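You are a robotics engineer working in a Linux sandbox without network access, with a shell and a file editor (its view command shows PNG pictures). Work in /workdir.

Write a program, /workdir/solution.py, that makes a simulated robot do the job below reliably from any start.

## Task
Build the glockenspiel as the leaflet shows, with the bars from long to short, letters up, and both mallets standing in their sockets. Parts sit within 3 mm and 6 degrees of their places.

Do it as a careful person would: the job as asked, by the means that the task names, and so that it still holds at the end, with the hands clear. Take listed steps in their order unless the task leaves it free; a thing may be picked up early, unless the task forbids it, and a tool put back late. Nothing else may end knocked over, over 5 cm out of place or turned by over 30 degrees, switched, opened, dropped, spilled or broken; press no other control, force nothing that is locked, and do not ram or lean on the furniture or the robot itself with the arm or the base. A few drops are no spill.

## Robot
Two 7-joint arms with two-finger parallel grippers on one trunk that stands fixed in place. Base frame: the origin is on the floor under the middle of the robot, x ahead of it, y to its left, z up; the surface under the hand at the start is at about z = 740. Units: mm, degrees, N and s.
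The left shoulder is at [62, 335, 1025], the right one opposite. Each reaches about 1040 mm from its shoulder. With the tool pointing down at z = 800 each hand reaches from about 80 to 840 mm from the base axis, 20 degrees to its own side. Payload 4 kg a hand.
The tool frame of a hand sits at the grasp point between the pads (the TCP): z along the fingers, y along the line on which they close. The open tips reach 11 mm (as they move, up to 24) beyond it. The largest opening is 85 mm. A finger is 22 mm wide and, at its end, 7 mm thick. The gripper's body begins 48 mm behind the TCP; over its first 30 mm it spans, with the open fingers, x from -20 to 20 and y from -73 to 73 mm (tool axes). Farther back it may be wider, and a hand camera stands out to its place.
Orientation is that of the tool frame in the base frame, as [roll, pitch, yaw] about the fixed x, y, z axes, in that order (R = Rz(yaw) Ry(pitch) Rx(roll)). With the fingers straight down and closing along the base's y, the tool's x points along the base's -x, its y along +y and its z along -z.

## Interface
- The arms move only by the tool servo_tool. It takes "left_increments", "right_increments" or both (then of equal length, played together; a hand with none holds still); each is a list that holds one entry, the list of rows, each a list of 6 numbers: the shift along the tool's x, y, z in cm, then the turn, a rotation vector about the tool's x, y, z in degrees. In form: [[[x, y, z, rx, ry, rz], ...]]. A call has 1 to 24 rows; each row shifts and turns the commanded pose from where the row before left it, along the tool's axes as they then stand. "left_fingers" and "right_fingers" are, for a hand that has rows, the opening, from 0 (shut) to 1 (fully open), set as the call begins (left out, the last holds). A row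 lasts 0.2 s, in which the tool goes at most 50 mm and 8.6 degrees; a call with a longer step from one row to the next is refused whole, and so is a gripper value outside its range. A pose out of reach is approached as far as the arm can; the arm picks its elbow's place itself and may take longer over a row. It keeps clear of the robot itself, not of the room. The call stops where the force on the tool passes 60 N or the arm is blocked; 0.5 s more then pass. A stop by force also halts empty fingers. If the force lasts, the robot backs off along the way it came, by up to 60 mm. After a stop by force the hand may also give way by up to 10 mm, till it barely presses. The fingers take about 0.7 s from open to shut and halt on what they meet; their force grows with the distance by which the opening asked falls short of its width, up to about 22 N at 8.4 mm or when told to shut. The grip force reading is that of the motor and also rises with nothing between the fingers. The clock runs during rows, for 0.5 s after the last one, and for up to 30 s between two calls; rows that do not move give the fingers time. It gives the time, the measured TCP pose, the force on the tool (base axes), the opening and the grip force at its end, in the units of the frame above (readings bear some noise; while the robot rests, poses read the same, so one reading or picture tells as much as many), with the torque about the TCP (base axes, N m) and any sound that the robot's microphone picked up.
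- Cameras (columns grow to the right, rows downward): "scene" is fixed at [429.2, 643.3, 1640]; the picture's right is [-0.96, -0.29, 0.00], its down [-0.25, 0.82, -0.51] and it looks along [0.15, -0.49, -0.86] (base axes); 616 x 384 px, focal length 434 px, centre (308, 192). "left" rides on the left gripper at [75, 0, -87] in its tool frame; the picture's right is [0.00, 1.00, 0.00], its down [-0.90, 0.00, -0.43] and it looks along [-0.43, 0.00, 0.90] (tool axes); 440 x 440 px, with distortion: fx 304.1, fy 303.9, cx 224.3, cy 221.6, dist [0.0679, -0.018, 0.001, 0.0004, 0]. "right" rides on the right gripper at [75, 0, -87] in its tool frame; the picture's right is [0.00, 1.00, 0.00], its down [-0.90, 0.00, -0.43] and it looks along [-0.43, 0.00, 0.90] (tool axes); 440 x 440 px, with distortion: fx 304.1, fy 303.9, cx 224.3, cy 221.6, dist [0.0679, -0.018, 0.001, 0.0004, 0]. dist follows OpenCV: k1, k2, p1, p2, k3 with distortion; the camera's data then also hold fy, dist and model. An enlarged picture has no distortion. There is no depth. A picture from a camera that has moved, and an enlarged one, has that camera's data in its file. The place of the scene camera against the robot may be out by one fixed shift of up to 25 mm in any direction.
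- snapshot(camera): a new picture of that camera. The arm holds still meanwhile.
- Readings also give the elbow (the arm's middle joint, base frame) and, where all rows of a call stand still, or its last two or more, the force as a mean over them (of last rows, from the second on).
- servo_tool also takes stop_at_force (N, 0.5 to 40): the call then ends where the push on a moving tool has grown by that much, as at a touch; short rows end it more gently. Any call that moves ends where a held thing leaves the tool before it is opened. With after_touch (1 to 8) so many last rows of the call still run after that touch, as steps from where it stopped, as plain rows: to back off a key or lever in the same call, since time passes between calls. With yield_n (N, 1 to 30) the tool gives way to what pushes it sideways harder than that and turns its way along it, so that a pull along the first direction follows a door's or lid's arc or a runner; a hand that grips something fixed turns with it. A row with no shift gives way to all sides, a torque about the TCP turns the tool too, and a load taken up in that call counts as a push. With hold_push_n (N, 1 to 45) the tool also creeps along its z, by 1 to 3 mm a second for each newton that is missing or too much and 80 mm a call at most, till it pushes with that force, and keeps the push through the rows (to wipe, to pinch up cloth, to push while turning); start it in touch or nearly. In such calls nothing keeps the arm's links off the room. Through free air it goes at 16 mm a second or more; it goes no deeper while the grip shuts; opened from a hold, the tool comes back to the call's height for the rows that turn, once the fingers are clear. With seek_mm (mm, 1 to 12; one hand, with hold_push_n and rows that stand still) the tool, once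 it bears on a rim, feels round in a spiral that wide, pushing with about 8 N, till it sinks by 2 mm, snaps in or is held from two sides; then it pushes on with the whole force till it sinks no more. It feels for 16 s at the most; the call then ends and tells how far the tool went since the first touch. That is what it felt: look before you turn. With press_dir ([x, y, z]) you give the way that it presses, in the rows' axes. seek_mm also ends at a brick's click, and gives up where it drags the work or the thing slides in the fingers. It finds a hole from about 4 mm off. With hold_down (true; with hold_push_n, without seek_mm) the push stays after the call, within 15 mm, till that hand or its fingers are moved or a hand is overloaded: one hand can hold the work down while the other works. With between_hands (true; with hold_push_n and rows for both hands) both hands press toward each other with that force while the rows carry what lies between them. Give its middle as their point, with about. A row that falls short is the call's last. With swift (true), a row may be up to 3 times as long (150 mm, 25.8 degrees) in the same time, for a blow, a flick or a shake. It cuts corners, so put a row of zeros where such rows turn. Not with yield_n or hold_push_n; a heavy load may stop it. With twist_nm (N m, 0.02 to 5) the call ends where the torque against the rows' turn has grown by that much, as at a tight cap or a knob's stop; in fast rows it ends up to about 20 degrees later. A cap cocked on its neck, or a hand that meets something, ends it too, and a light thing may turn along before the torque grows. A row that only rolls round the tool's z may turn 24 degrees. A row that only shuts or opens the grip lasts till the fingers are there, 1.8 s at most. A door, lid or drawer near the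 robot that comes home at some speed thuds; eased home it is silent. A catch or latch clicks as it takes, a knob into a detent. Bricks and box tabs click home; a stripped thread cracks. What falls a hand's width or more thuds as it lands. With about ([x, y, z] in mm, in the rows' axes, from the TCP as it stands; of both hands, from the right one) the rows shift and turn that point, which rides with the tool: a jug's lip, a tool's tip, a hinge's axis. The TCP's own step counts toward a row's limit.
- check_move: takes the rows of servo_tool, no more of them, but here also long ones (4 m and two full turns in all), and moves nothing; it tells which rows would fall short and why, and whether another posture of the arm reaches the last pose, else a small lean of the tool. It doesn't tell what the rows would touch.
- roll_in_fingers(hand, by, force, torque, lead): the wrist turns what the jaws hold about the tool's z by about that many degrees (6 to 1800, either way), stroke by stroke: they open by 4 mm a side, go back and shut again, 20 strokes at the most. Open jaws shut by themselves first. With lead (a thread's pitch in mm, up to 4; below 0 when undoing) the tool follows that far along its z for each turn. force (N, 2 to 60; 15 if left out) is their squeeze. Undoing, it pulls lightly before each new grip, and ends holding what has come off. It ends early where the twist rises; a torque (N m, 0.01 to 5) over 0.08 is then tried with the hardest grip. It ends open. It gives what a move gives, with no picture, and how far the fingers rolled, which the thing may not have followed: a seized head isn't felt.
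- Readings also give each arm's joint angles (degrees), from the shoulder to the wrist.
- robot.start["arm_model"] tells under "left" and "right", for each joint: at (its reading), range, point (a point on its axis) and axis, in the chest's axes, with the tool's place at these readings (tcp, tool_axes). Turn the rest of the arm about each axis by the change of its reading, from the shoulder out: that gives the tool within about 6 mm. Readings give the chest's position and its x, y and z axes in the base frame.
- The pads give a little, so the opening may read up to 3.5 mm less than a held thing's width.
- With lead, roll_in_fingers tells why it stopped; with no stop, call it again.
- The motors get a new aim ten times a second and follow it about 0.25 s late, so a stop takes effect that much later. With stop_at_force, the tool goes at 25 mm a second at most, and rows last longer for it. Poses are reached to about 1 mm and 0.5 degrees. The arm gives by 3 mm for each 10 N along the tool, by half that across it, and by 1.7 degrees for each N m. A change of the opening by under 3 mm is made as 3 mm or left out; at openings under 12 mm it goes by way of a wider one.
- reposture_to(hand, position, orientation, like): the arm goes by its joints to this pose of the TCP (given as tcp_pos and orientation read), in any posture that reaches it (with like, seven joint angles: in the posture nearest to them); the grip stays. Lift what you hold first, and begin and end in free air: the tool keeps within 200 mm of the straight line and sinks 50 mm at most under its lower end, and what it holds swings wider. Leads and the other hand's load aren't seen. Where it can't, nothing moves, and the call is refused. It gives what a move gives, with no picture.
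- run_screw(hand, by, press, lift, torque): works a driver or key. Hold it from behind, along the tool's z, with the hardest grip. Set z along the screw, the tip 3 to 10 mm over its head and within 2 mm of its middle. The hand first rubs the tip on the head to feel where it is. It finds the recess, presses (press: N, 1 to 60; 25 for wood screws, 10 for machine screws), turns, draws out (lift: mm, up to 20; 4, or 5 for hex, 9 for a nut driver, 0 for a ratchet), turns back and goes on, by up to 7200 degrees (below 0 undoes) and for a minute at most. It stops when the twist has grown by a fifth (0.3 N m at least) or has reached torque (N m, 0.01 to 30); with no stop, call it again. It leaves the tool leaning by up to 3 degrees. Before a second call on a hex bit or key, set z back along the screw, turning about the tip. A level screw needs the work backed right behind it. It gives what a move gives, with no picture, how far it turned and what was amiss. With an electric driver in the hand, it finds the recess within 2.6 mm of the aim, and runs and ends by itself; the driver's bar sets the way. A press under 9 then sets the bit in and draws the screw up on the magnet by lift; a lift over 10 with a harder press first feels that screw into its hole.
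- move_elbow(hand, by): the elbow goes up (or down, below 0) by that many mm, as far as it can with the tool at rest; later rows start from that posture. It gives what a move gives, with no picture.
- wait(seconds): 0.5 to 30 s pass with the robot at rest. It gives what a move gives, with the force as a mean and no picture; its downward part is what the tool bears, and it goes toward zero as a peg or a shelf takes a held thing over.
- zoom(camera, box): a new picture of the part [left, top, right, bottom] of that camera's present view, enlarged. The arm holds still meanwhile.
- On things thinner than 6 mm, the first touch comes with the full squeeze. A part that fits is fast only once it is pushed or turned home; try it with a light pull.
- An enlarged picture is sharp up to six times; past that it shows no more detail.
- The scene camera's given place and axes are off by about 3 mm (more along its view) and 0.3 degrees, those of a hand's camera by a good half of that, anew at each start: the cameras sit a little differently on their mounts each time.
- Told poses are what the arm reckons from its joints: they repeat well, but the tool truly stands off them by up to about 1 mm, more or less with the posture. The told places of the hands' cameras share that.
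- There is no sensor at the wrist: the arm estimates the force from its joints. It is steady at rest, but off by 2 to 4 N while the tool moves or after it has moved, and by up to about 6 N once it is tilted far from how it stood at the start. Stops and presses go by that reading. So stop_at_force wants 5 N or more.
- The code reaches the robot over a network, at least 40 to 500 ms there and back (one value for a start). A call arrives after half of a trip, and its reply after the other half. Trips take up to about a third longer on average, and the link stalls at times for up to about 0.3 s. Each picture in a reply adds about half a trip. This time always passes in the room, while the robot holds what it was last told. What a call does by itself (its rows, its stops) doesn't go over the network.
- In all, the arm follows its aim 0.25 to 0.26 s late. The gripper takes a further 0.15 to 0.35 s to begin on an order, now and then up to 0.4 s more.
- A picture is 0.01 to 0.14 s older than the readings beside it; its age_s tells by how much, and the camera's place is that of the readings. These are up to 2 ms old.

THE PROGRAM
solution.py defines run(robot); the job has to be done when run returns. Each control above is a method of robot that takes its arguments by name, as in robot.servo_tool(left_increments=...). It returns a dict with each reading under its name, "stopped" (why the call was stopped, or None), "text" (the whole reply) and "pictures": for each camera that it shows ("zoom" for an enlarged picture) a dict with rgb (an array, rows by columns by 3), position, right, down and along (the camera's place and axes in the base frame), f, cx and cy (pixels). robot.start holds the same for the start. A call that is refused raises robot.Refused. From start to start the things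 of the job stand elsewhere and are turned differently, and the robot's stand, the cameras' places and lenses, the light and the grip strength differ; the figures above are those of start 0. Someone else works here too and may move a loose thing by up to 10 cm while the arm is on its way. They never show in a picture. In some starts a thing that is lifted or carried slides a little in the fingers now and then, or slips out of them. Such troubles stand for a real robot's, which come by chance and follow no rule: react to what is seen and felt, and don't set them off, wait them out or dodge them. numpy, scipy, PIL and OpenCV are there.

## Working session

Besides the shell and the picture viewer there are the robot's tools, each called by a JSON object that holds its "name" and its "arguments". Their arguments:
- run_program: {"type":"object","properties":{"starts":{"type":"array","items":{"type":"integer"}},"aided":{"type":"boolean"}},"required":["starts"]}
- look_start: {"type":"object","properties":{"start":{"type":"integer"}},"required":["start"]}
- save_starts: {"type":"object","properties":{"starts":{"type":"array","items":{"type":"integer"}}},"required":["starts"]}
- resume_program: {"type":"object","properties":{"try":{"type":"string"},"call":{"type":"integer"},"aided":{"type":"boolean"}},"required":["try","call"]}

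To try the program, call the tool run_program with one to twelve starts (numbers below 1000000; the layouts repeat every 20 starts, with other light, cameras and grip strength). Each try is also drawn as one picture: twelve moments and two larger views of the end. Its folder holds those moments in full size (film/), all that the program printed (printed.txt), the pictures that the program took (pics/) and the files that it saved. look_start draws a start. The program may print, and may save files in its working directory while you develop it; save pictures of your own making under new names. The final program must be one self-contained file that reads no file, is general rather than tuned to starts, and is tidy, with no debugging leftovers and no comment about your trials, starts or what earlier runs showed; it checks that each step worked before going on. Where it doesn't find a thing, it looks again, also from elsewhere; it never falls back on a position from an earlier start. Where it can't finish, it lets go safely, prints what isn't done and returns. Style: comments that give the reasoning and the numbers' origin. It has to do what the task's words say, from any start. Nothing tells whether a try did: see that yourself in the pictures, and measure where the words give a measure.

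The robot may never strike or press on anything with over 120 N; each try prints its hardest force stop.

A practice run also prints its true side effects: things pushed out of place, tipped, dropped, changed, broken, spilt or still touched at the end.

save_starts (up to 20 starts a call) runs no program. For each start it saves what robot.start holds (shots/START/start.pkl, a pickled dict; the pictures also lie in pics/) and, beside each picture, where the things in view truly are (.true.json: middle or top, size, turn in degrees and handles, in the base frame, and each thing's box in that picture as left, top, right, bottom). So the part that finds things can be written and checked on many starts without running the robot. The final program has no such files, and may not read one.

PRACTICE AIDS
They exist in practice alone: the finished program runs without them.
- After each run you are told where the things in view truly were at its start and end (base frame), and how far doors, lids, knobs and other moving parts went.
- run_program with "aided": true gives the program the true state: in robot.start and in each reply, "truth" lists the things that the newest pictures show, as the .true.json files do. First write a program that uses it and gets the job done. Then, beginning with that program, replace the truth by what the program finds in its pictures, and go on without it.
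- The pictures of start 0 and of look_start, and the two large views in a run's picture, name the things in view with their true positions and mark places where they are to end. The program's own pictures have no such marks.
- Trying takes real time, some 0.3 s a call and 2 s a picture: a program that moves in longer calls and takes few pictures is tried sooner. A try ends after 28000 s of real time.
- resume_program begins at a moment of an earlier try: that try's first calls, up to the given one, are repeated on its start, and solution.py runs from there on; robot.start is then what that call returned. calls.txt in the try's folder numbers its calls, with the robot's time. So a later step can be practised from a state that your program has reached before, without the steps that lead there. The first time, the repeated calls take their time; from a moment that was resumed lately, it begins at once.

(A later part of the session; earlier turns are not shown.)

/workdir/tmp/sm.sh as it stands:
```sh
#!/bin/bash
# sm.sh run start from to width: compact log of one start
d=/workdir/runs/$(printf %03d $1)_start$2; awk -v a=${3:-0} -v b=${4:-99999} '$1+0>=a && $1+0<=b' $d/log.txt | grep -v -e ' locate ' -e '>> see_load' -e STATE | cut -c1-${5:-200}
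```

```bash
cd /workdir && tmp/sm.sh 41 79 330 400 220; cat tmp/gb.py; ls runs/041_start79 | head -30
```

```text
  330 servo 132 grip l 1 [598.0 212.4 777.6|-179.9 -0.3 1.2] lag [0.80 0.76 0.48 0.10 0.15 0.03] w 30.0 F [0.9, 0.3, -0.3] q [14, 49, 3, 83, -3, 47, -11] ey 257  
  331 servo 133 move l 1 [598.3 213.3 803.3|180.0 -0.4 1.2] lag [1.18 -0.13 -0.22 -0.00 0.25 0.03] w 30.0 F [1.7, -1.3, -1.2] q [14, 46, 3, 83, -2, 50, -11] ey 261  
  331 << lay_down True
  331 << shift True
  331 >> plan 130 mm red bar   
  331    plan right [8.1 -0.0 21.5|180.0 -35.0 180.0]
  331 >> inspect right 130 mm red bar  
  331 >> park left
  334 servo 134 move l 10 [470.8 459.1 1000.2|180.0 0.0 27.8] lag [0.28 1.17 -0.20 0.00 0.00 0.20] w 30.0 F [0.2, 0.7, -0.8] q [-8, 19, 13, 92, -4, 69, -5] ey 355  
  339 servo 135 move r 18 [643.3 214.1 839.9|180.0 -34.9 1.1] lag [-0.76 0.03 0.22 -0.07 -0.10 0.11] w 34.3 F [-0.8, 1.7, 3.0] q [54, 65, 5, 45, 28, 51, -67] ey -21  
  339 look 33 right [643.3 214.1 839.9|180.0 -34.9 1.1] 34.3
  339   fit 33 inspect 130 mm red bar q=1.00 [655.9 213.3 755.7|-0.0 -0.0 -179.0] moved [0.43 -0.04 1.68 -0.00 -0.00 -0.22]
  339 >> turn_over 130 mm red bar 
  339 >> plan 130 mm red bar   
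  339    plan left [31.0 -0.0 19.6|180.0 0.0 180.0]
  339 >> inspect left 130 mm red bar  
  339 >> park right
  343 servo 137 move r 18 [470.2 -461.0 999.3|-179.8 -0.1 -76.9] lag [1.02 0.03 0.70 0.20 0.10 0.02] w 34.3 F [0.4, 2.9, 1.7] q [-6, 19, 16, 92, -5, 68, -53] ey -350  
  346 servo 138 move l 10 [625.5 212.4 838.1|-179.9 0.3 1.2] lag [0.55 0.38 0.45 0.10 -0.30 -0.19] w 33.9 F [0.9, 0.6, -1.5] q [13, 47, 2, 73, -2, 59, -11] ey 265  
  346 look 34 left [625.5 212.4 838.1|-179.9 0.3 1.2] 33.9
  346   fit 34 inspect 130 mm red bar q=1.00 [653.3 215.0 753.9|-0.0 0.0 -179.1] moved [-0.11 0.30 -0.15 -0.00 0.00 -0.13]
  346 >> pick left 130 mm red bar  
  346 >> seize left 130 mm red bar  
  348 servo 140 move l 1 [622.1 214.1 805.7|180.0 0.3 0.7] lag [-0.23 0.39 -0.15 0.00 -0.30 0.18] w 33.9 F [0.3, 0.6, -1.2] q [12, 49, 2, 76, -2, 54, -10] ey 264  
  350 servo 141 follow l 6 [622.7 214.2 783.4|180.0 0.3 0.7] lag [0.37 0.30 0.15 0.00 -0.30 0.18] w 33.9 F [-2.1, 0.8, -0.3] q [12, 51, 2, 76, -2, 52, -10] ey 262  
  352 servo 142 follow l 7 [622.2 214.3 776.9|180.0 0.2 0.7] lag [-0.13 0.19 -3.35 0.00 -0.20 0.18] w 33.9 F [-1.5, 0.5, 5.7] q [12, 51, 2, 77, -2, 51, -10] ey 262  
  352 servo 143 move l 1 [622.0 214.3 777.5|180.0 0.3 0.7] lag [-0.33 0.19 0.90 0.00 -0.30 0.18] w 33.9 F [0.2, 0.6, -0.4] q [12, 51, 2, 77, -2, 51, -10] ey 262  
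  354 servo 144 grip l 1 [622.5 214.2 779.1|-179.7 -0.1 0.7] lag [0.23 0.26 -0.88 0.30 0.16 0.15] w 19.9 F [1.4, 0.0, 0.4] q [13, 51, 2, 77, -2, 51, -10] ey 260  
  354 >> lift left
  355 servo 145 move l 2 [622.0 214.1 823.6|180.0 0.0 0.7] lag [-0.27 0.35 -0.38 -0.00 0.06 0.15] w 19.9 F [0.1, 0.5, -4.2] q [13, 47, 2, 75, -2, 56, -10] ey 265  
  355 << lift True
  355 look 35 left [622.0 214.1 823.6|180.0 0.0 0.7] 19.9
  355   fit 35 see_load 130 mm red bar q=0.36 [653.4 215.7 797.8|-0.0 0.4 -179.7] moved [-0.07 -0.02 0.36 0.00 0.49 -0.42]
  355   fit 35 see_load 130 mm red bar q=0.36 [653.4 215.7 797.8|-0.0 0.4 -179.7] moved [0.18 -1.22 0.58 0.00 0.51 -0.42]
  355 PRINT the 130 mm red bar is not to be made out in the fingers
  355 >> lay_down left 
  357 servo 147 move l 4 [621.3 213.5 811.2|180.0 -0.3 1.3] lag [0.27 0.16 -0.10 0.00 0.20 -0.07] w 19.9 F [1.5, 1.0, -0.9] q [13, 48, 2, 77, -2, 54, -11] ey 263  
  359 servo 148 follow l 7 [620.9 214.2 787.3|180.0 -0.2 1.3] lag [-0.12 -0.55 -0.20 0.00 0.10 -0.07] w 19.9 F [1.1, 1.1, -1.8] q [13, 50, 2, 77, -2, 51, -10] ey 262  
  361 servo 149 follow l 8 [621.6 213.7 779.2|180.0 -0.2 1.3] lag [0.58 -0.03 -1.60 0.00 0.10 -0.07] w 19.9 F [-1.6, 1.4, 2.1] q [13, 51, 2, 77, -2, 50, -11] ey 261  
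  362 servo 150 grip l 1 [621.6 213.4 778.1|-179.9 -0.2 1.3] lag [0.57 0.27 -0.50 0.10 0.10 -0.07] w 30.4 F [-0.5, 0.3, 0.7] q [13, 51, 2, 77, -2, 50, -11] ey 261  
  363 servo 151 move l 1 [621.3 214.0 802.5|-179.9 -0.2 1.3] lag [0.32 -0.34 0.10 0.10 0.10 -0.07] w 30.4 F [0.2, 0.9, -1.8] q [13, 49, 2, 77, -2, 53, -11] ey 263  
  363 << lay_down True
  363 >> survey  
  366 servo 152 move l 11 [511.7 -59.8 1035.9|-179.9 -15.0 -0.2] lag [0.40 0.41 -0.03 0.05 0.00 0.19] w 84.6 F [-0.8, -1.7, -1.3] q [49, 32, 6, 65, 7, 71, -46] ey 160  
  366 look 36 left [511.7 -59.8 1035.9|-179.9 -15.0 -0.2] 84.6
  366 >> plan 130 mm red bar   
  366    plan right [8.1 -0.0 21.5|180.0 -35.0 180.0]
  366 >> inspect right 130 mm red bar  
  366 >> park left
  372 servo 154 move l 14 [469.8 460.2 999.6|180.0 0.2 62.7] lag [0.09 -0.27 0.40 0.00 -0.20 0.20] w 84.6 F [-0.3, 0.3, -0.4] q [3, 20, 29, 92, -10, 69, -34] ey 326  
  376 servo 155 move r 18 [643.5 213.5 840.1|-179.7 -35.0 1.2] lag [-0.49 0.64 0.16 0.28 0.00 0.02] w 34.3 F [0.0, 0.0, 2.3] q [54, 64, 4, 46, 30, 50, -67] ey -24  
  376 look 37 right [643.5 213.5 840.1|-179.7 -35.0 1.2] 34.3
  376   fit 37 inspect 130 mm red bar q=1.00 [655.7 214.0 754.4|0.0 0.0 -178.9] moved [-0.51 0.45 0.41 0.00 0.00 -0.14]
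  376 >> turn_over 130 mm red bar 
  376 >> plan 130 mm red bar   
  376    plan left [31.0 -0.0 19.6|180.0 0.0 180.0]
  376 >> inspect left 130 mm red bar  
  376 >> park right
  382 servo 157 move r 18 [470.5 -459.4 1000.5|-179.9 -0.3 -76.7] lag [-0.47 -0.62 -0.50 0.10 0.30 -0.18] w 34.3 F [0.6, 1.3, 2.0] q [-5, 18, 16, 92, -5, 68, -53] ey -349  
  385 servo 158 move l 10 [625.2 213.1 838.5|180.0 0.1 1.3] lag [0.44 0.28 0.05 -0.00 -0.10 -0.22] w 33.9 F [0.9, -0.3, -0.1] q [16, 47, 8, 74, -7, 59, -7] ey 250  
  385 look 38 left [625.2 213.1 838.5|180.0 0.1 1.3] 33.9
  385   fit 38 inspect 130 mm red bar q=0.97 [652.8 216.0 754.1|-0.0 0.0 -179.1] moved [0.22 -0.10 0.13 -0.00 0.00 -0.14]
  385 >> pick left 130 mm red bar  
  385 >> seize left 130 mm red bar  
  386 servo 160 move l 1 [622.0 215.9 806.3|-180.0 -0.1 0.8] lag [0.22 -0.41 -0.75 -0.00 0.10 0.14] w 33.9 F [-1.1, -0.6, 1.3] q [15, 49, 8, 76, -7, 54, -6] ey 248  
  388 servo 161 follow l 6 [622.3 215.7 783.7|-180.0 0.0 0.8] lag [0.51 -0.21 -0.15 -0.00 -0.00 0.14] w 33.9 F [0.2, 0.0, 0.8] q [15, 51, 7, 77, -7, 51, -6] ey 247  
  390 servo 162 follow l 7 [622.5 215.5 777.0|180.0 -0.1 0.9] lag [0.71 -0.00 -3.45 -0.00 0.10 0.04] w 33.9 F [-2.5, -0.4, 5.5] q [15, 51, 7, 77, -7, 50, -6] ey 246  
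  391 servo 163 move l 1 [622.5 215.6 778.8|-180.0 -0.1 0.8] lag [0.71 -0.10 -0.30 -0.00 0.10 0.14] w 33.9 F [0.6, -1.1, 0.5] q [15, 51, 7, 77, -7, 51, -6] ey 246  
  392 servo 164 grip l 1 [622.2 215.5 778.8|-180.0 -0.1 0.8] lag [0.27 0.01 -0.24 -0.00 0.08 0.11] w 19.9 F [-0.2, -1.0, -0.3] q [15, 51, 7, 77, -7, 51, -6] ey 246  
  392 >> lift left
  394 servo 165 move l 2 [621.9 216.2 823.0|180.0 0.1 0.9] lag [-0.02 -0.69 0.56 0.00 -0.12 0.01] w 19.9 F [0.7, 0.5, -2.3] q [15, 47, 8, 76, -7, 56, -7] ey 251  
  394 << lift True
  394 look 39 left [621.9 216.2 823.0|180.0 0.1 0.9] 19.9
  394   fit 39 see_load 130 mm red bar q=0.32 [653.4 217.8 797.9|-0.0 0.5 -179.3] moved [0.22 0.14 0.85 -0.00 0.69 -0.15]
  394   fit 39 see_load 130 mm red bar q=0.32 [653.4 217.8 798.0|-0.0 0.6 -179.3] moved [-0.14 -1.06 -0.09 0.00 0.79 -0.15]
  394 PRINT the 130 mm red bar is not to be made out in the fingers
  394 >> lay_down left 
  395 servo 167 move l 4 [620.7 213.6 810.6|179.9 -0.1 1.4] lag [-0.57 0.05 0.20 -0.10 0.00 -0.17] w 19.9 F [-0.2, -0.8, -2.2] q [15, 48, 7, 77, -7, 54, -7] ey 248  
  397 servo 168 follow l 6 [621.6 214.0 786.7|179.9 -0.1 1.4] lag [0.34 -0.33 0.10 -0.10 0.00 -0.17] w 19.9 F [-0.4, 0.2, -2.1] q [15, 50, 7, 77, -7, 52, -7] ey 246  
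  400 servo 169 follow l 8 [621.6 213.7 778.8|180.0 -0.1 1.4] lag [0.34 -0.03 -1.50 0.00 0.00 -0.17] w 19.9 F [-3.1, -0.7, 1.3] q [15, 51, 7, 77, -7, 51, -7] ey 247  
# gb.py run scale cols n.. : refit with current code, colour good/bad points
import sys
exec(open('/workdir/tmp/ov.py').read().split("if __name__")[0])
def goodbad(p,shape,at,solids):
    pts,uv,normal,mix=p.edges(shape,at,solids)
    ticks=np.arange(-3,3.01,.25)
    prof=cv2.remap(cv2.GaussianBlur(p.rgb,(0,0),.6),np.float32(uv[:,None]+normal[:,None]*ticks[:,None]),None,cv2.INTER_CUBIC)
    st,ticks=contrast(prof[:,:-8]-prof[:,8:],mix[:,None]),ticks[4:-4]
    return uv,st.max(1)>.025,np.abs(ticks[st.argmax(1)])<.9
d=rundir(sys.argv[1]);sc=float(sys.argv[2]);cols=int(sys.argv[3]);F=pickle.load(open(d+'/fits.pkl','rb'));ims=[]
for arg in sys.argv[4:]:
    n,who=(arg.split(':')+['see_frame'])[:2];n=int(n)
    p=getpic(d,n);im=overlay(p,[],sc)
    fs=[f for f in F if f[0]==n and f[1]==who]
    if fs:
        f=max(fs,key=lambda f:f[5]);sh=mk(f[2]);at,q=_fit0([p],sh,f[3],f[7],f[6]) if '_fit0' in globals() else fit(p,sh,f[3],f[7],f[6])
        print(n,who,'old %.2f new %.2f'%(f[5],q),np.round(offset(f[4],at),2))
        for u,a,b in zip(*goodbad(p,sh,at,f[6])): cv2.circle(im,tuple(int(x) for x in np.round((u+.5)*sc-.5)),1,(0,255,0) if a and b else (255,128,0) if a else (255,0,255),-1)
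    cv2.putText(im,str(n),(3,20),0,.7,(0,255,255),2);ims.append(im)
while len(ims)%cols: ims.append(im*0)
cv2.imwrite('/workdir/tmp/a.png',np.vstack([np.hstack(ims[k:k+cols]) for k in range(0,len(ims),cols)]))
calls.txt
film
film.png
fits.pkl
log.txt
p001.pkl
p002.pkl
p003.pkl
p004.pkl
p005.pkl
p006.pkl
p007.pkl
p008.pkl
p009.pkl
p010.pkl
p011.pkl
p012.pkl
p013.pkl
p014.pkl
p015.pkl
p016.pkl
p017.pkl
p018.pkl
p019.pkl
p020.pkl
p021.pkl
p022.pkl
p023.pkl
p024.pkl
p025.pkl
```

```bash
cd /workdir && cat src/2_vision.py
```

```text
# ---------------------------------------------------------------- seeing

def finger_reach(opening):
    """How far the finger tips stand beyond the TCP; they swing back on an arc as they open."""
    return float(np.interp(opening, [0, 20, 30, 43, 60, 85], [24.2, 24.0, 23.4, 22.2, 19.2, 11.0]))


def pixels(image, uv):
    """The image's values at a 2-D array of places in it; beyond its border, those of the border."""
    return cv2.remap(image, uv, None, cv2.INTER_LINEAR, borderMode=cv2.BORDER_REPLICATE)


def gripper_solids(tool, opening):
    """Pads, finger backs, links and palm, a little enlarged, for what they hide from the camera."""
    tip, gap = finger_reach(opening), opening / 2
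    solids = [box((-21, 21), (-75, 75), (-78, -47), tool)]
    for s in (1, -1):
        solids += [box((-11.5, 11.5), (s * (gap + .3), s * (gap + 8)), (tip - 38, tip + .5), tool),
                   box((-9, 9), (s * (gap + 3), s * (gap + 18)), (tip - 50, tip - 6), tool),
                   box((-16, 16), (s * (gap / 2 + 3), s * (gap + 48)), (-48, tip - 42), tool)]
    return solids


class Picture:
    """A hand camera's picture as a plain pinhole view, with the colour cast taken out."""

    def __init__(self, shot, white, blockers):
        self.f, self.centre = shot['f'], np.array([shot['cx'], shot['cy']], float)
        rgb = np.asarray(shot['rgb'])
        if shot.get('dist') is not None:
            lens = np.array([[self.f, 0, shot['cx']], [0, shot.get('fy', self.f), shot['cy']], [0, 0, 1]])
            ideal = lens.copy()
            ideal[1, 1] = self.f
            maps = cv2.initUndistortRectifyMap(lens, np.array(shot['dist']), None, ideal, rgb.shape[1::-1], cv2.CV_32F)
            rgb = cv2.remap(rgb, *maps, cv2.INTER_CUBIC)
        self.rgb = (rgb / (255 * white)).astype(np.float32)
        self.size = np.array(rgb.shape[1::-1])
        self.eye = np.array(shot['position'], float)
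        self.axes = np.array([shot['right'], shot['down'], shot['along']], float)
        self.blockers = blockers
        self.stale = []         # places that this picture shows a part at, which has since gone
        self.hsv = cv2.cvtColor(cv2.GaussianBlur(self.rgb, (0, 0), .7), cv2.COLOR_RGB2HSV)

    def project(self, points):
        local = (points - self.eye) @ self.axes.T
        return self.centre + self.f * local[..., :2] / np.maximum(local[..., 2:], 1)

    def sample(self, image, points):
        """The image's values at a 2-D array of points in space."""
        return cv2.remap(image, self.project(points).astype(np.float32), None, cv2.INTER_LINEAR)

    def slid(self, at, height):
        """The pose at another height on the same line of sight."""
        return pose(*(height - at[2, 3]) * (self.eye - at[:3, 3]) / (self.eye[2] - at[2, 3])) @ at

    def likeness(self, colour):
        """For each pixel, from 0 to 1, how well it has this colour."""
        hue, spread, *ranges = COLOURS[colour]
        like = np.clip(2 - np.abs(wrap(self.hsv[..., 0] - hue)) / spread * 1.5, 0, 1)
        for channel, (low, high) in zip((1, 2), ranges):
            value = self.hsv[..., channel]
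            like *= np.clip(np.minimum(value - low, high - value) / .08 + .5, 0, 1)
        return like.astype(np.float32)

    @cached_property
    def bare(self):
        """For each pixel, whether it shows the white table.  Light shade passes too."""
        _, saturation, brightness = cv2.split(self.hsv)
        return np.float32((saturation < .15) & (brightness > .65 * np.percentile(brightness, 85)))

    def room(self, at):
        """The share of bare table where the fingers come down on both sides of this pose."""
        tips = list(product(range(-14, 15, 4), (-24, -19, -15, 15, 19, 24), [0]))
        return self.sample(self.bare, apply(at, [tips])).mean()

    def has_room(self, at):
        return self.room(at) > .7       # allowing for some shade

    def shows_clutter(self, shape, at, solids):
        """Whether something other than the solids lies on the grey mat where the shape would lie."""
        points = apply(at, list(product(np.arange(*shape.ends[:, 0], 2), range(-9, 10, 2), [0])))
        vivid = self.sample(self.likeness('vivid'), points[None])[0]
        return 4 * vivid[self.shows(points, solids)].sum() > 130        # mm2, half of a mallet's head

    def shows(self, points, solids=()):
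        """Which points lie inside the picture with none of the solids in the line of sight."""
        uv = self.project(points)
        clear = ((uv > 8) & (uv < self.size - 9)).all(1)
        start = points + 2 * unit(self.eye - points)    # off the surface that the point itself lies on
        for middle, half in [*self.blockers, *solids]:
            back = np.linalg.inv(middle)
            a = apply(back, start)
            ray = apply(back, self.eye) - a + 1e-9
            near, far = np.sort([(-half - a) / ray, (half - a) / ray], axis=0)
            clear &= np.maximum(near.max(1), 0) > np.minimum(far.min(1), 1)
        return clear

    def edges(self, shape, at, solids):
        """Visible outline points: in the shape's axes, in the picture, their outward normals, their mixes."""
        outline = shape.outline_at(at, self.eye)
        outline = outline[self.shows(outline[:, :3], [*solids, *shape.solids_at(at)])]
        points = outline[:, :3]
        uv = self.project(points)
        normal = unit(self.project(points + .1 * outline[:, 3:6]) - uv)[:, ::-1] * (1, -1)
        normal *= np.sign(((self.project(points + .1 * outline[:, 6:9]) - uv) * normal).sum(1))[:, None]
        return apply(np.linalg.inv(at), points), uv, normal, outline[:, 9:]


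def contrast(fall, mix):
    """Strength of an edge from the fall of red, green and blue across it.  A change of grey alone may be a shadow."""
    change = np.linalg.norm(fall - .7 * fall.mean(-1, keepdims=True), axis=-1)
    return np.where(mix.any(-1), (fall * mix).sum(-1), change)


def search(picture, shape, count):
    """Rough poses (x, y, yaw): where the shape's colours fill its footprint and stop around it."""
    cell = 2.5
    xs, ys = np.arange(120, 950, cell), np.arange(-680, 680, cell)      # all that the arms can reach
    layers = []
    for colour, boxes in shape.patches:
        z = TABLE + shape.rests[0] + np.mean([middle[2, 3] for middle, _ in boxes])
        grid = np.stack([*np.meshgrid(xs, ys), np.full((len(ys), len(xs)), z)], -1)
        layers.append(picture.sample(cv2.GaussianBlur(picture.likeness(colour), (0, 0), .8), grid))
    corners = np.array([(1, 1, 0), (1, -1, 0), (-1, -1, 0), (-1, 1, 0)])
    prints = [np.array([apply(middle, corners * half)[:, :2] for middle, half in boxes]) / cell
              for _, boxes in shape.patches]
    reach = int(max(np.linalg.norm(p, axis=2).max() for p in prints)) + 8
    best, best_turn = np.zeros_like(layers[0]), np.zeros_like(layers[0])
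    for turn in shape.turns:
        score = 0
        for layer, quads in zip(layers, prints):
            inside = np.zeros((2 * reach + 1,) * 2, np.uint8)
            for quad in quads @ pose(yaw=turn)[:2, :2].T + reach:
                cv2.fillConvexPoly(inside, np.int32(np.round(quad * 16)), 1, shift=4)
            around = cv2.dilate(inside, np.ones((9, 9), np.uint8)) - cv2.dilate(inside, np.ones((3, 3), np.uint8))
            score = score + cv2.filter2D(layer, -1, np.float32(inside / inside.sum() - around / around.sum()),
                                         borderType=cv2.BORDER_CONSTANT) / len(layers)
        best_turn[score > best] = turn
        best = np.maximum(best, score)
    found = []
    while len(found) < count and best.max() > .2:       # a fifth of a clean match is worth a closer look
        row, column = np.unravel_index(best.argmax(), best.shape)
        found.append(pose(xs[column], ys[row], TABLE + shape.rests[0], best_turn[row, column]))
        for quad in prints[0] @ found[-1][:2, :2].T + (column, row):    # the next one has to lie elsewhere
            cv2.fillConvexPoly(best, np.int32(quad), 0)
            cv2.polylines(best, [np.int32(quad)], True, 0, 7)
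    if isinstance(shape, FallenRail):       # its shadow is as dark as its pins
        found += [at @ pose(yaw=180) for at in found]
    return found


def stepped(at, steps, points):
    """Where a shape's points come to lie for each of many steps (rows of six numbers) from a pose."""
    turns = at[:3, :3] @ Rotation.from_rotvec(steps[:, 3:], degrees=True).as_matrix()
    return points @ turns.transpose(0, 2, 1) + apply(at, steps[:, :3])[:, None]


def edge_scores(picture, shape, at, solids=(), steps=np.zeros((1, 6))):
    """For each step from the pose, from 0 to 1, how much contrast there is on the outline."""
    points, _, normal, mix = picture.edges(shape, at, solids)
    if len(points) < 10:
        return np.zeros(len(steps))
    keep = slice(None, None, len(points) // 200 + 1)
    uv = picture.project(stepped(at, steps, points[keep])).astype(np.float32)
    inner, outer = (uv + np.float32(s * normal[keep]) for s in (-1.5, 1.5))
    soft = cv2.GaussianBlur(picture.rgb, (0, 0), 1.3)
    fall = pixels(soft, inner) - pixels(soft, outer)
    scores = np.tanh(np.maximum(contrast(fall, mix[keep]), 0) / .08)    # capped: no strong edge outvotes the rest
    if shape.lining:
        scores *= pixels(picture.likeness(shape.lining), inner)
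    return scores.mean(1)


def colour_scores(picture, shape, at, steps):
    """For each step from the pose, how well the shape's colours reach up to its rim and stop there."""
    sides = np.array(list(product(np.linspace(-1, 1, 12), (-1, 1), [1])))
    ends = np.array(list(product((-1, 1), np.linspace(-.7, .7, 4), [1])))
    score = np.zeros(len(steps))
    for colour, boxes in shape.patches:
        layer = cv2.GaussianBlur(picture.likeness(colour), (0, 0), 1.5)
        for rim in (sides, ends):       # they count alike
            inner, outer = (np.vstack([apply(middle, rim * (half + (grow, grow, 0))) for middle, half in boxes])
                            for grow in (-2, 3))
            seen = picture.shows(apply(at, outer))
            if seen.any():
                score += (picture.sample(layer, stepped(at, steps, inner[seen]))
                          - picture.sample(layer, stepped(at, steps, outer[seen]))).mean(1)
    return score / (2 * len(shape.patches))


def align(picture, shape, at, ranges, solids=()):
    """Tries a grid of poses within +- ranges (six numbers); gives the one with most contrast on the outline."""
    points, uv, _, _ = picture.edges(shape, at, solids)
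    if len(points) < 10:
        return at
    axes = []
    for k, span in enumerate(ranges):       # steps that move the outline by about two pixels
        speed = np.percentile(np.linalg.norm(picture.project(apply(at @ nudge(np.eye(6)[k]), points)) - uv, axis=1), 80)
        axes.append(np.linspace(-span, span, 2 * min(int(np.ceil(span * speed / 2)), 14) + 1))
    steps = np.stack(np.meshgrid(*axes), -1).reshape(-1, 6)
    return at @ nudge(steps[edge_scores(picture, shape, at, solids, steps).argmax()])


def fit(picture, shape, at, doubts, solids=()):
    """Pulls the outline onto the nearest edges.  doubts: how far off each of the six numbers may be.
    Gives the pose and its quality: the share of the visible outline that then lies on an edge.  The long
    sides alone would also match a part that is shifted or longer, so ends and holes are counted apart."""
    start, prior = at, 1 / np.maximum(doubts, 1e-3) ** 2
    soft = cv2.GaussianBlur(picture.rgb, (0, 0), .6)
    for window in (4, 3, 2.5, 2.5, 2.5):    # pixels searched to each side
        points, uv, normal, mix = picture.edges(shape, at, solids)
        if len(points) < 25:
            return start, 0.0
        ticks = np.arange(-window - 1, window + 1.01, .25)
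        profile = cv2.remap(soft, np.float32(uv[:, None] + normal[:, None] * ticks[:, None]), None, cv2.INTER_CUBIC)
        strength, ticks = contrast(profile[:, :-8] - profile[:, 8:], mix[:, None]), ticks[4:-4]
        peak = strength.argmax(1)
        found = (strength.max(1) > .025) & (peak > 0) & (peak < len(ticks) - 1)     # stands out from the grain
        before, top, after = (strength[np.arange(len(peak)), np.clip(peak + k, 0, len(ticks) - 1)] for k in (-1, 0, 1))
        gaps = ticks[peak] + .125 * (after - before) / np.maximum(2 * top - before - after, 1e-6)
        slopes = np.transpose([((picture.project(apply(at @ nudge(step), points)) - uv) * normal).sum(1) / .01
                               for step in np.eye(6) * .01])
        step = np.zeros(6)
        for _ in range(8):      # stray edges lose their weight; neighbours err together, so each counts as 1 pixel
            weights = found / (1 + ((gaps - slopes @ step) / (window / 5)) ** 2)
            step = np.linalg.solve(slopes.T * weights @ slopes + np.diag(prior),
                                   slopes.T * weights @ gaps - prior * offset(start, at))
        at = at @ nudge(step)
    play = .5 * np.hypot(slopes[:, 0], slopes[:, 1])        # half a millimetre, in pixels
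    good = found & (np.abs(gaps - slopes @ step) < .5 + play)
    crosswise = np.abs(slopes[:, 0]) > np.abs(slopes[:, 1])
    return at, float(min(good[kind].sum() / max(kind.sum(), 8) for kind in (crosswise, ~crosswise)))


def refine(picture, shape, at, ranges, doubts, solids=()):
    """Grid search, then fit.  A row of pins also matches one pin farther on, so that is tried too."""
    shifts = (0, PITCH, -PITCH) if shape.pinned else (0,)
    fits = [fit(picture, shape, align(picture, shape, at @ pose(x), ranges, solids), doubts, solids) for x in shifts]
    return max(fits, key=lambda found: found[1] + edge_scores(picture, shape, found[0], solids)[0])


def held_head(picture, at):
    """Where a held mallet's head is, as a pose like the mallet's.  A swivel moves it most along z."""
    return refine(picture, MalletHead(), at @ pose(*Mallet.head), (6, 3, 13, 0, 0, 0), (3, 2, 3, 0, 0, 0))[0]


def fit_held(picture, part, at):
    """Measures a part in the fingers, as (pose, quality).  It may have slid or swivelled between the pads."""
    if isinstance(part, Mallet):
        # The shaft's long flanks would match at any slope.  So the head is found first; as far as it has sunk,
        # the mallet has swivelled about the grip, and where the shaft ends tells the rest.
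        head = held_head(picture, at)
        head = head @ pose(pitch=-np.degrees(offset(at, head)[2] / part.head[0]))
        head = align(picture, MalletTip(), head, (0, 0, 0, 0, 5, 1))
        return fit(picture, part, head @ pose(*-part.head), (3, 2, 3, 0, 1.5, .5))
    close = fit(picture, part, align(picture, part, at, (6, 3, 3, 0, 0, 0)), (3, 2, 2, .1, 2, 1))
    if close[1] >= .75:
        return close
    wider = fit(picture, part, align(picture, part, at, (12, 0, 6, 0, 20, 0)), (4, 2, 3, .1, 4, 1))
    return wider if wider[1] > close[1] + .15 else close


def shaft_end(picture, top):
    """Where an upright mallet's light shaft ends on the dark top of a socket, or None if it ends elsewhere."""
    steps = np.array(list(product(np.arange(-10, 10, .15), np.arange(-3, 3, .15), *[[0]] * 4)))
    light, towards = np.log(picture.hsv[..., 2] + .02), apply(np.linalg.inv(top), picture.eye) * (1, 1, 0)
    inner, outer = (stepped(top, steps, arc((0, 0, .6), SHAFT_RADIUS + grow, ANY, 15, towards, span=180)[:, :3])
                    for grow in (-.7, .6))
    falls = picture.sample(light, inner) - picture.sample(light, outer)
    falls = falls.reshape(-1, 3, 5).mean(2)     # at one flank, at the end and at the other flank
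    best = (falls.mean(1) + falls.min(1)).argmax()
    # A glossy socket is light too, but its hue is 18.  The shaft's is 35, unless it is so bright that its red clips.
    hue, _, brightness = np.median(picture.sample(picture.hsv, inner[[best]])[0], axis=0)
    sharp = falls[best].min() > .35     # shading along the shaft falls by under .1
    return apply(top, steps[best, :3]) if sharp and (25 < hue < 70 or brightness > .8) else None


def filled(picture, shape, at, solids=()):
    """The share of the shape's visible top that has its main colour, in its worst third."""
    colour, boxes = shape.patches[0]
    spots = np.stack(np.meshgrid(np.linspace(-.9, .9, 15), (-.5, .5), 1, indexing='ij'), -1).reshape(-1, 3)
    points = np.vstack([apply(at @ middle, spots * half) for middle, half in boxes])
    points = points[picture.shows(points, solids)]
    if len(points) < 6:
        return 0.0
    like = picture.sample(picture.likeness(colour), points[None])[0]
    return float(min(third.mean() for third in np.array_split(like, 3)))


def letter_side(picture, bar, at):
    """+1 or -1: whether the top of the bar's letter points along x or against it.  0: no letter shows."""
    up, left = np.meshgrid(np.arange(9, -9, -.25), np.arange(8, -8, -.25), indexing='ij')
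    patch = picture.sample(picture.rgb, apply(at, np.stack([up, left, np.full_like(up, BAR_THICK)], -1)))
    # White strokes show best in the channel that the bar lacks.  Whatever is wider than 6 mm is glare.
    ink = cv2.morphologyEx(cv2.GaussianBlur(patch.min(2), (0, 0), 1), cv2.MORPH_TOPHAT, np.ones((25, 25)))
    drawn = cv2.putText(np.zeros((80, 80), np.uint8), bar.letter, (15, 60), cv2.FONT_HERSHEY_SIMPLEX, 2, 255, 9)
    x, y, width, height = cv2.boundingRect(drawn)
    size = round(47.5 * width / height), 44     # the bars' letters are 11 mm high, and a little wider than this font's
    letter = cv2.resize(np.float32(drawn[y:y + height, x:x + width]), size)
    letter = cv2.GaussianBlur(np.pad(letter, 6), (0, 0), 2)
    upright, turned = (cv2.matchTemplate(ink, view, cv2.TM_CCOEFF_NORMED).max()
                       for view in (letter, letter[::-1, ::-1].copy()))
    return 0 if max(upright, turned) < .55 else 1 if upright >= turned else -1


def rating(picture, shape, at, quality):
    """A match's quality, lowered for wrong colours and for what is hidden: that may be something else."""
    in_view = picture.shows(shape.outline_at(at, picture.eye)[:, :3]).mean()
    return quality * (1 + in_view) / 2 * min(filled(picture, shape, at) / .5, 1)


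def locate(picture, shape, count=3):
    """The poses at which this picture shows the shape lying flat, as (rating, pose)."""
    found = []
    ranges = (20, 20, 0, 0, 0, 6) if isinstance(shape, Frame) else (14, 6, 0, 0, 0, 3)  # tall walls blur a footprint
    for rough in search(picture, shape, count):
        tries = []
        for rest in shape.rests:
            tries.append(refine(picture, shape, picture.slid(rough, TABLE + rest), ranges, (5, 5, 3, 0, 0, 3)))
            if tries[-1][1] > .85:
                break
        # One view hardly tells the height, so the ribs get the benefit of the doubt.
        at, quality = max(tries, key=lambda t: t[1] + .15 * (t is tries[0]))
        found.append((rating(picture, shape, at, quality), at))
    return [(score, at) for score, at in found if score > .6]


def hunt(pictures, shape, count=4):
    """The poses at which two pictures agree on the shape, at any height and slope, as (rating, pose).
    Random poses are drawn along the first picture's line of sight, then again and again round the best ones."""
    found, random = [], np.random.default_rng(0)
    for rough in search(pictures[0], shape, count):
        sight = offset(rough, pictures[0].slid(rough, rough[2, 3] + 1))
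        swing = np.degrees(2 / np.ptp(shape.ends[:, 0]))        # what moves an end by a millimetre
        roll = 20 if isinstance(shape, Bar) else 0 if isinstance(shape, Mallet) else 6
        steps = (random.normal(size=(4000, 6)) * (12, 2, 0, roll, 12 * swing, 4 * swing)
                 + np.outer(random.uniform(0, 70, 4000) - shape.rests[0], sight))       # up to the tops of the pins
        at = rough
        for _ in range(12):
            scores = [colour_scores(picture, shape, at, steps) + edge_scores(picture, shape, at, (), steps)
                      for picture in pictures]
            score = np.mean(scores, 0) + np.min(scores, 0)      # a match in one picture alone is worth little
            # Flat is likelier than aslant, and nothing lies in the table or floats over the pins.
            origin, up = stepped(at, steps, np.array([(0, 0, 0), (0, 0, 1)])).transpose(1, 0, 2)
            score -= .3 * np.linalg.norm((up - origin)[:, :2], axis=1)
            ends = stepped(at, steps, shape.ends)[..., 2].min(1) - TABLE
            score -= np.abs(ends - np.clip(ends, -4, 65)) / 10
            best = steps[np.argsort(-score)[:60]]
            start, at = at, at @ nudge(best[0])
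            best = np.array([offset(at, start @ nudge(step)) for step in best])
            steps = random.multivariate_normal(np.zeros(6), best.T @ best / len(best), 1000)
            steps[0] = 0
        scores = [rating(picture, shape, *fit(picture, shape, at, (1, 1, 1, 1, 1, 1))) for picture in pictures]
        found.append((np.mean(scores) * (min(scores) > .3), at if aslant(at) else levelled(at)))
    return found


def white_point(rgb):
    """The camera's colour cast, from the white table that fills the brighter part of a wide view."""
    colours = np.asarray(rgb, float).reshape(-1, 3)
    level = colours.min(1)
    white = np.median(colours[(level >= np.percentile(level, 75)) & (level <= np.percentile(level, 95))], axis=0)
    return white / white.mean()
```

```bash
cd /workdir && python3 tmp/gb.py 41/79 1.5 2 35:see_load 39:see_load
```

```text
35 see_load old 0.36 new 0.36 [ 0.    0.    0.02 -0.   -0.01 -0.  ]
39 see_load old 0.32 new 0.32 [-0. -0.  0.  0.  0.  0.]
```

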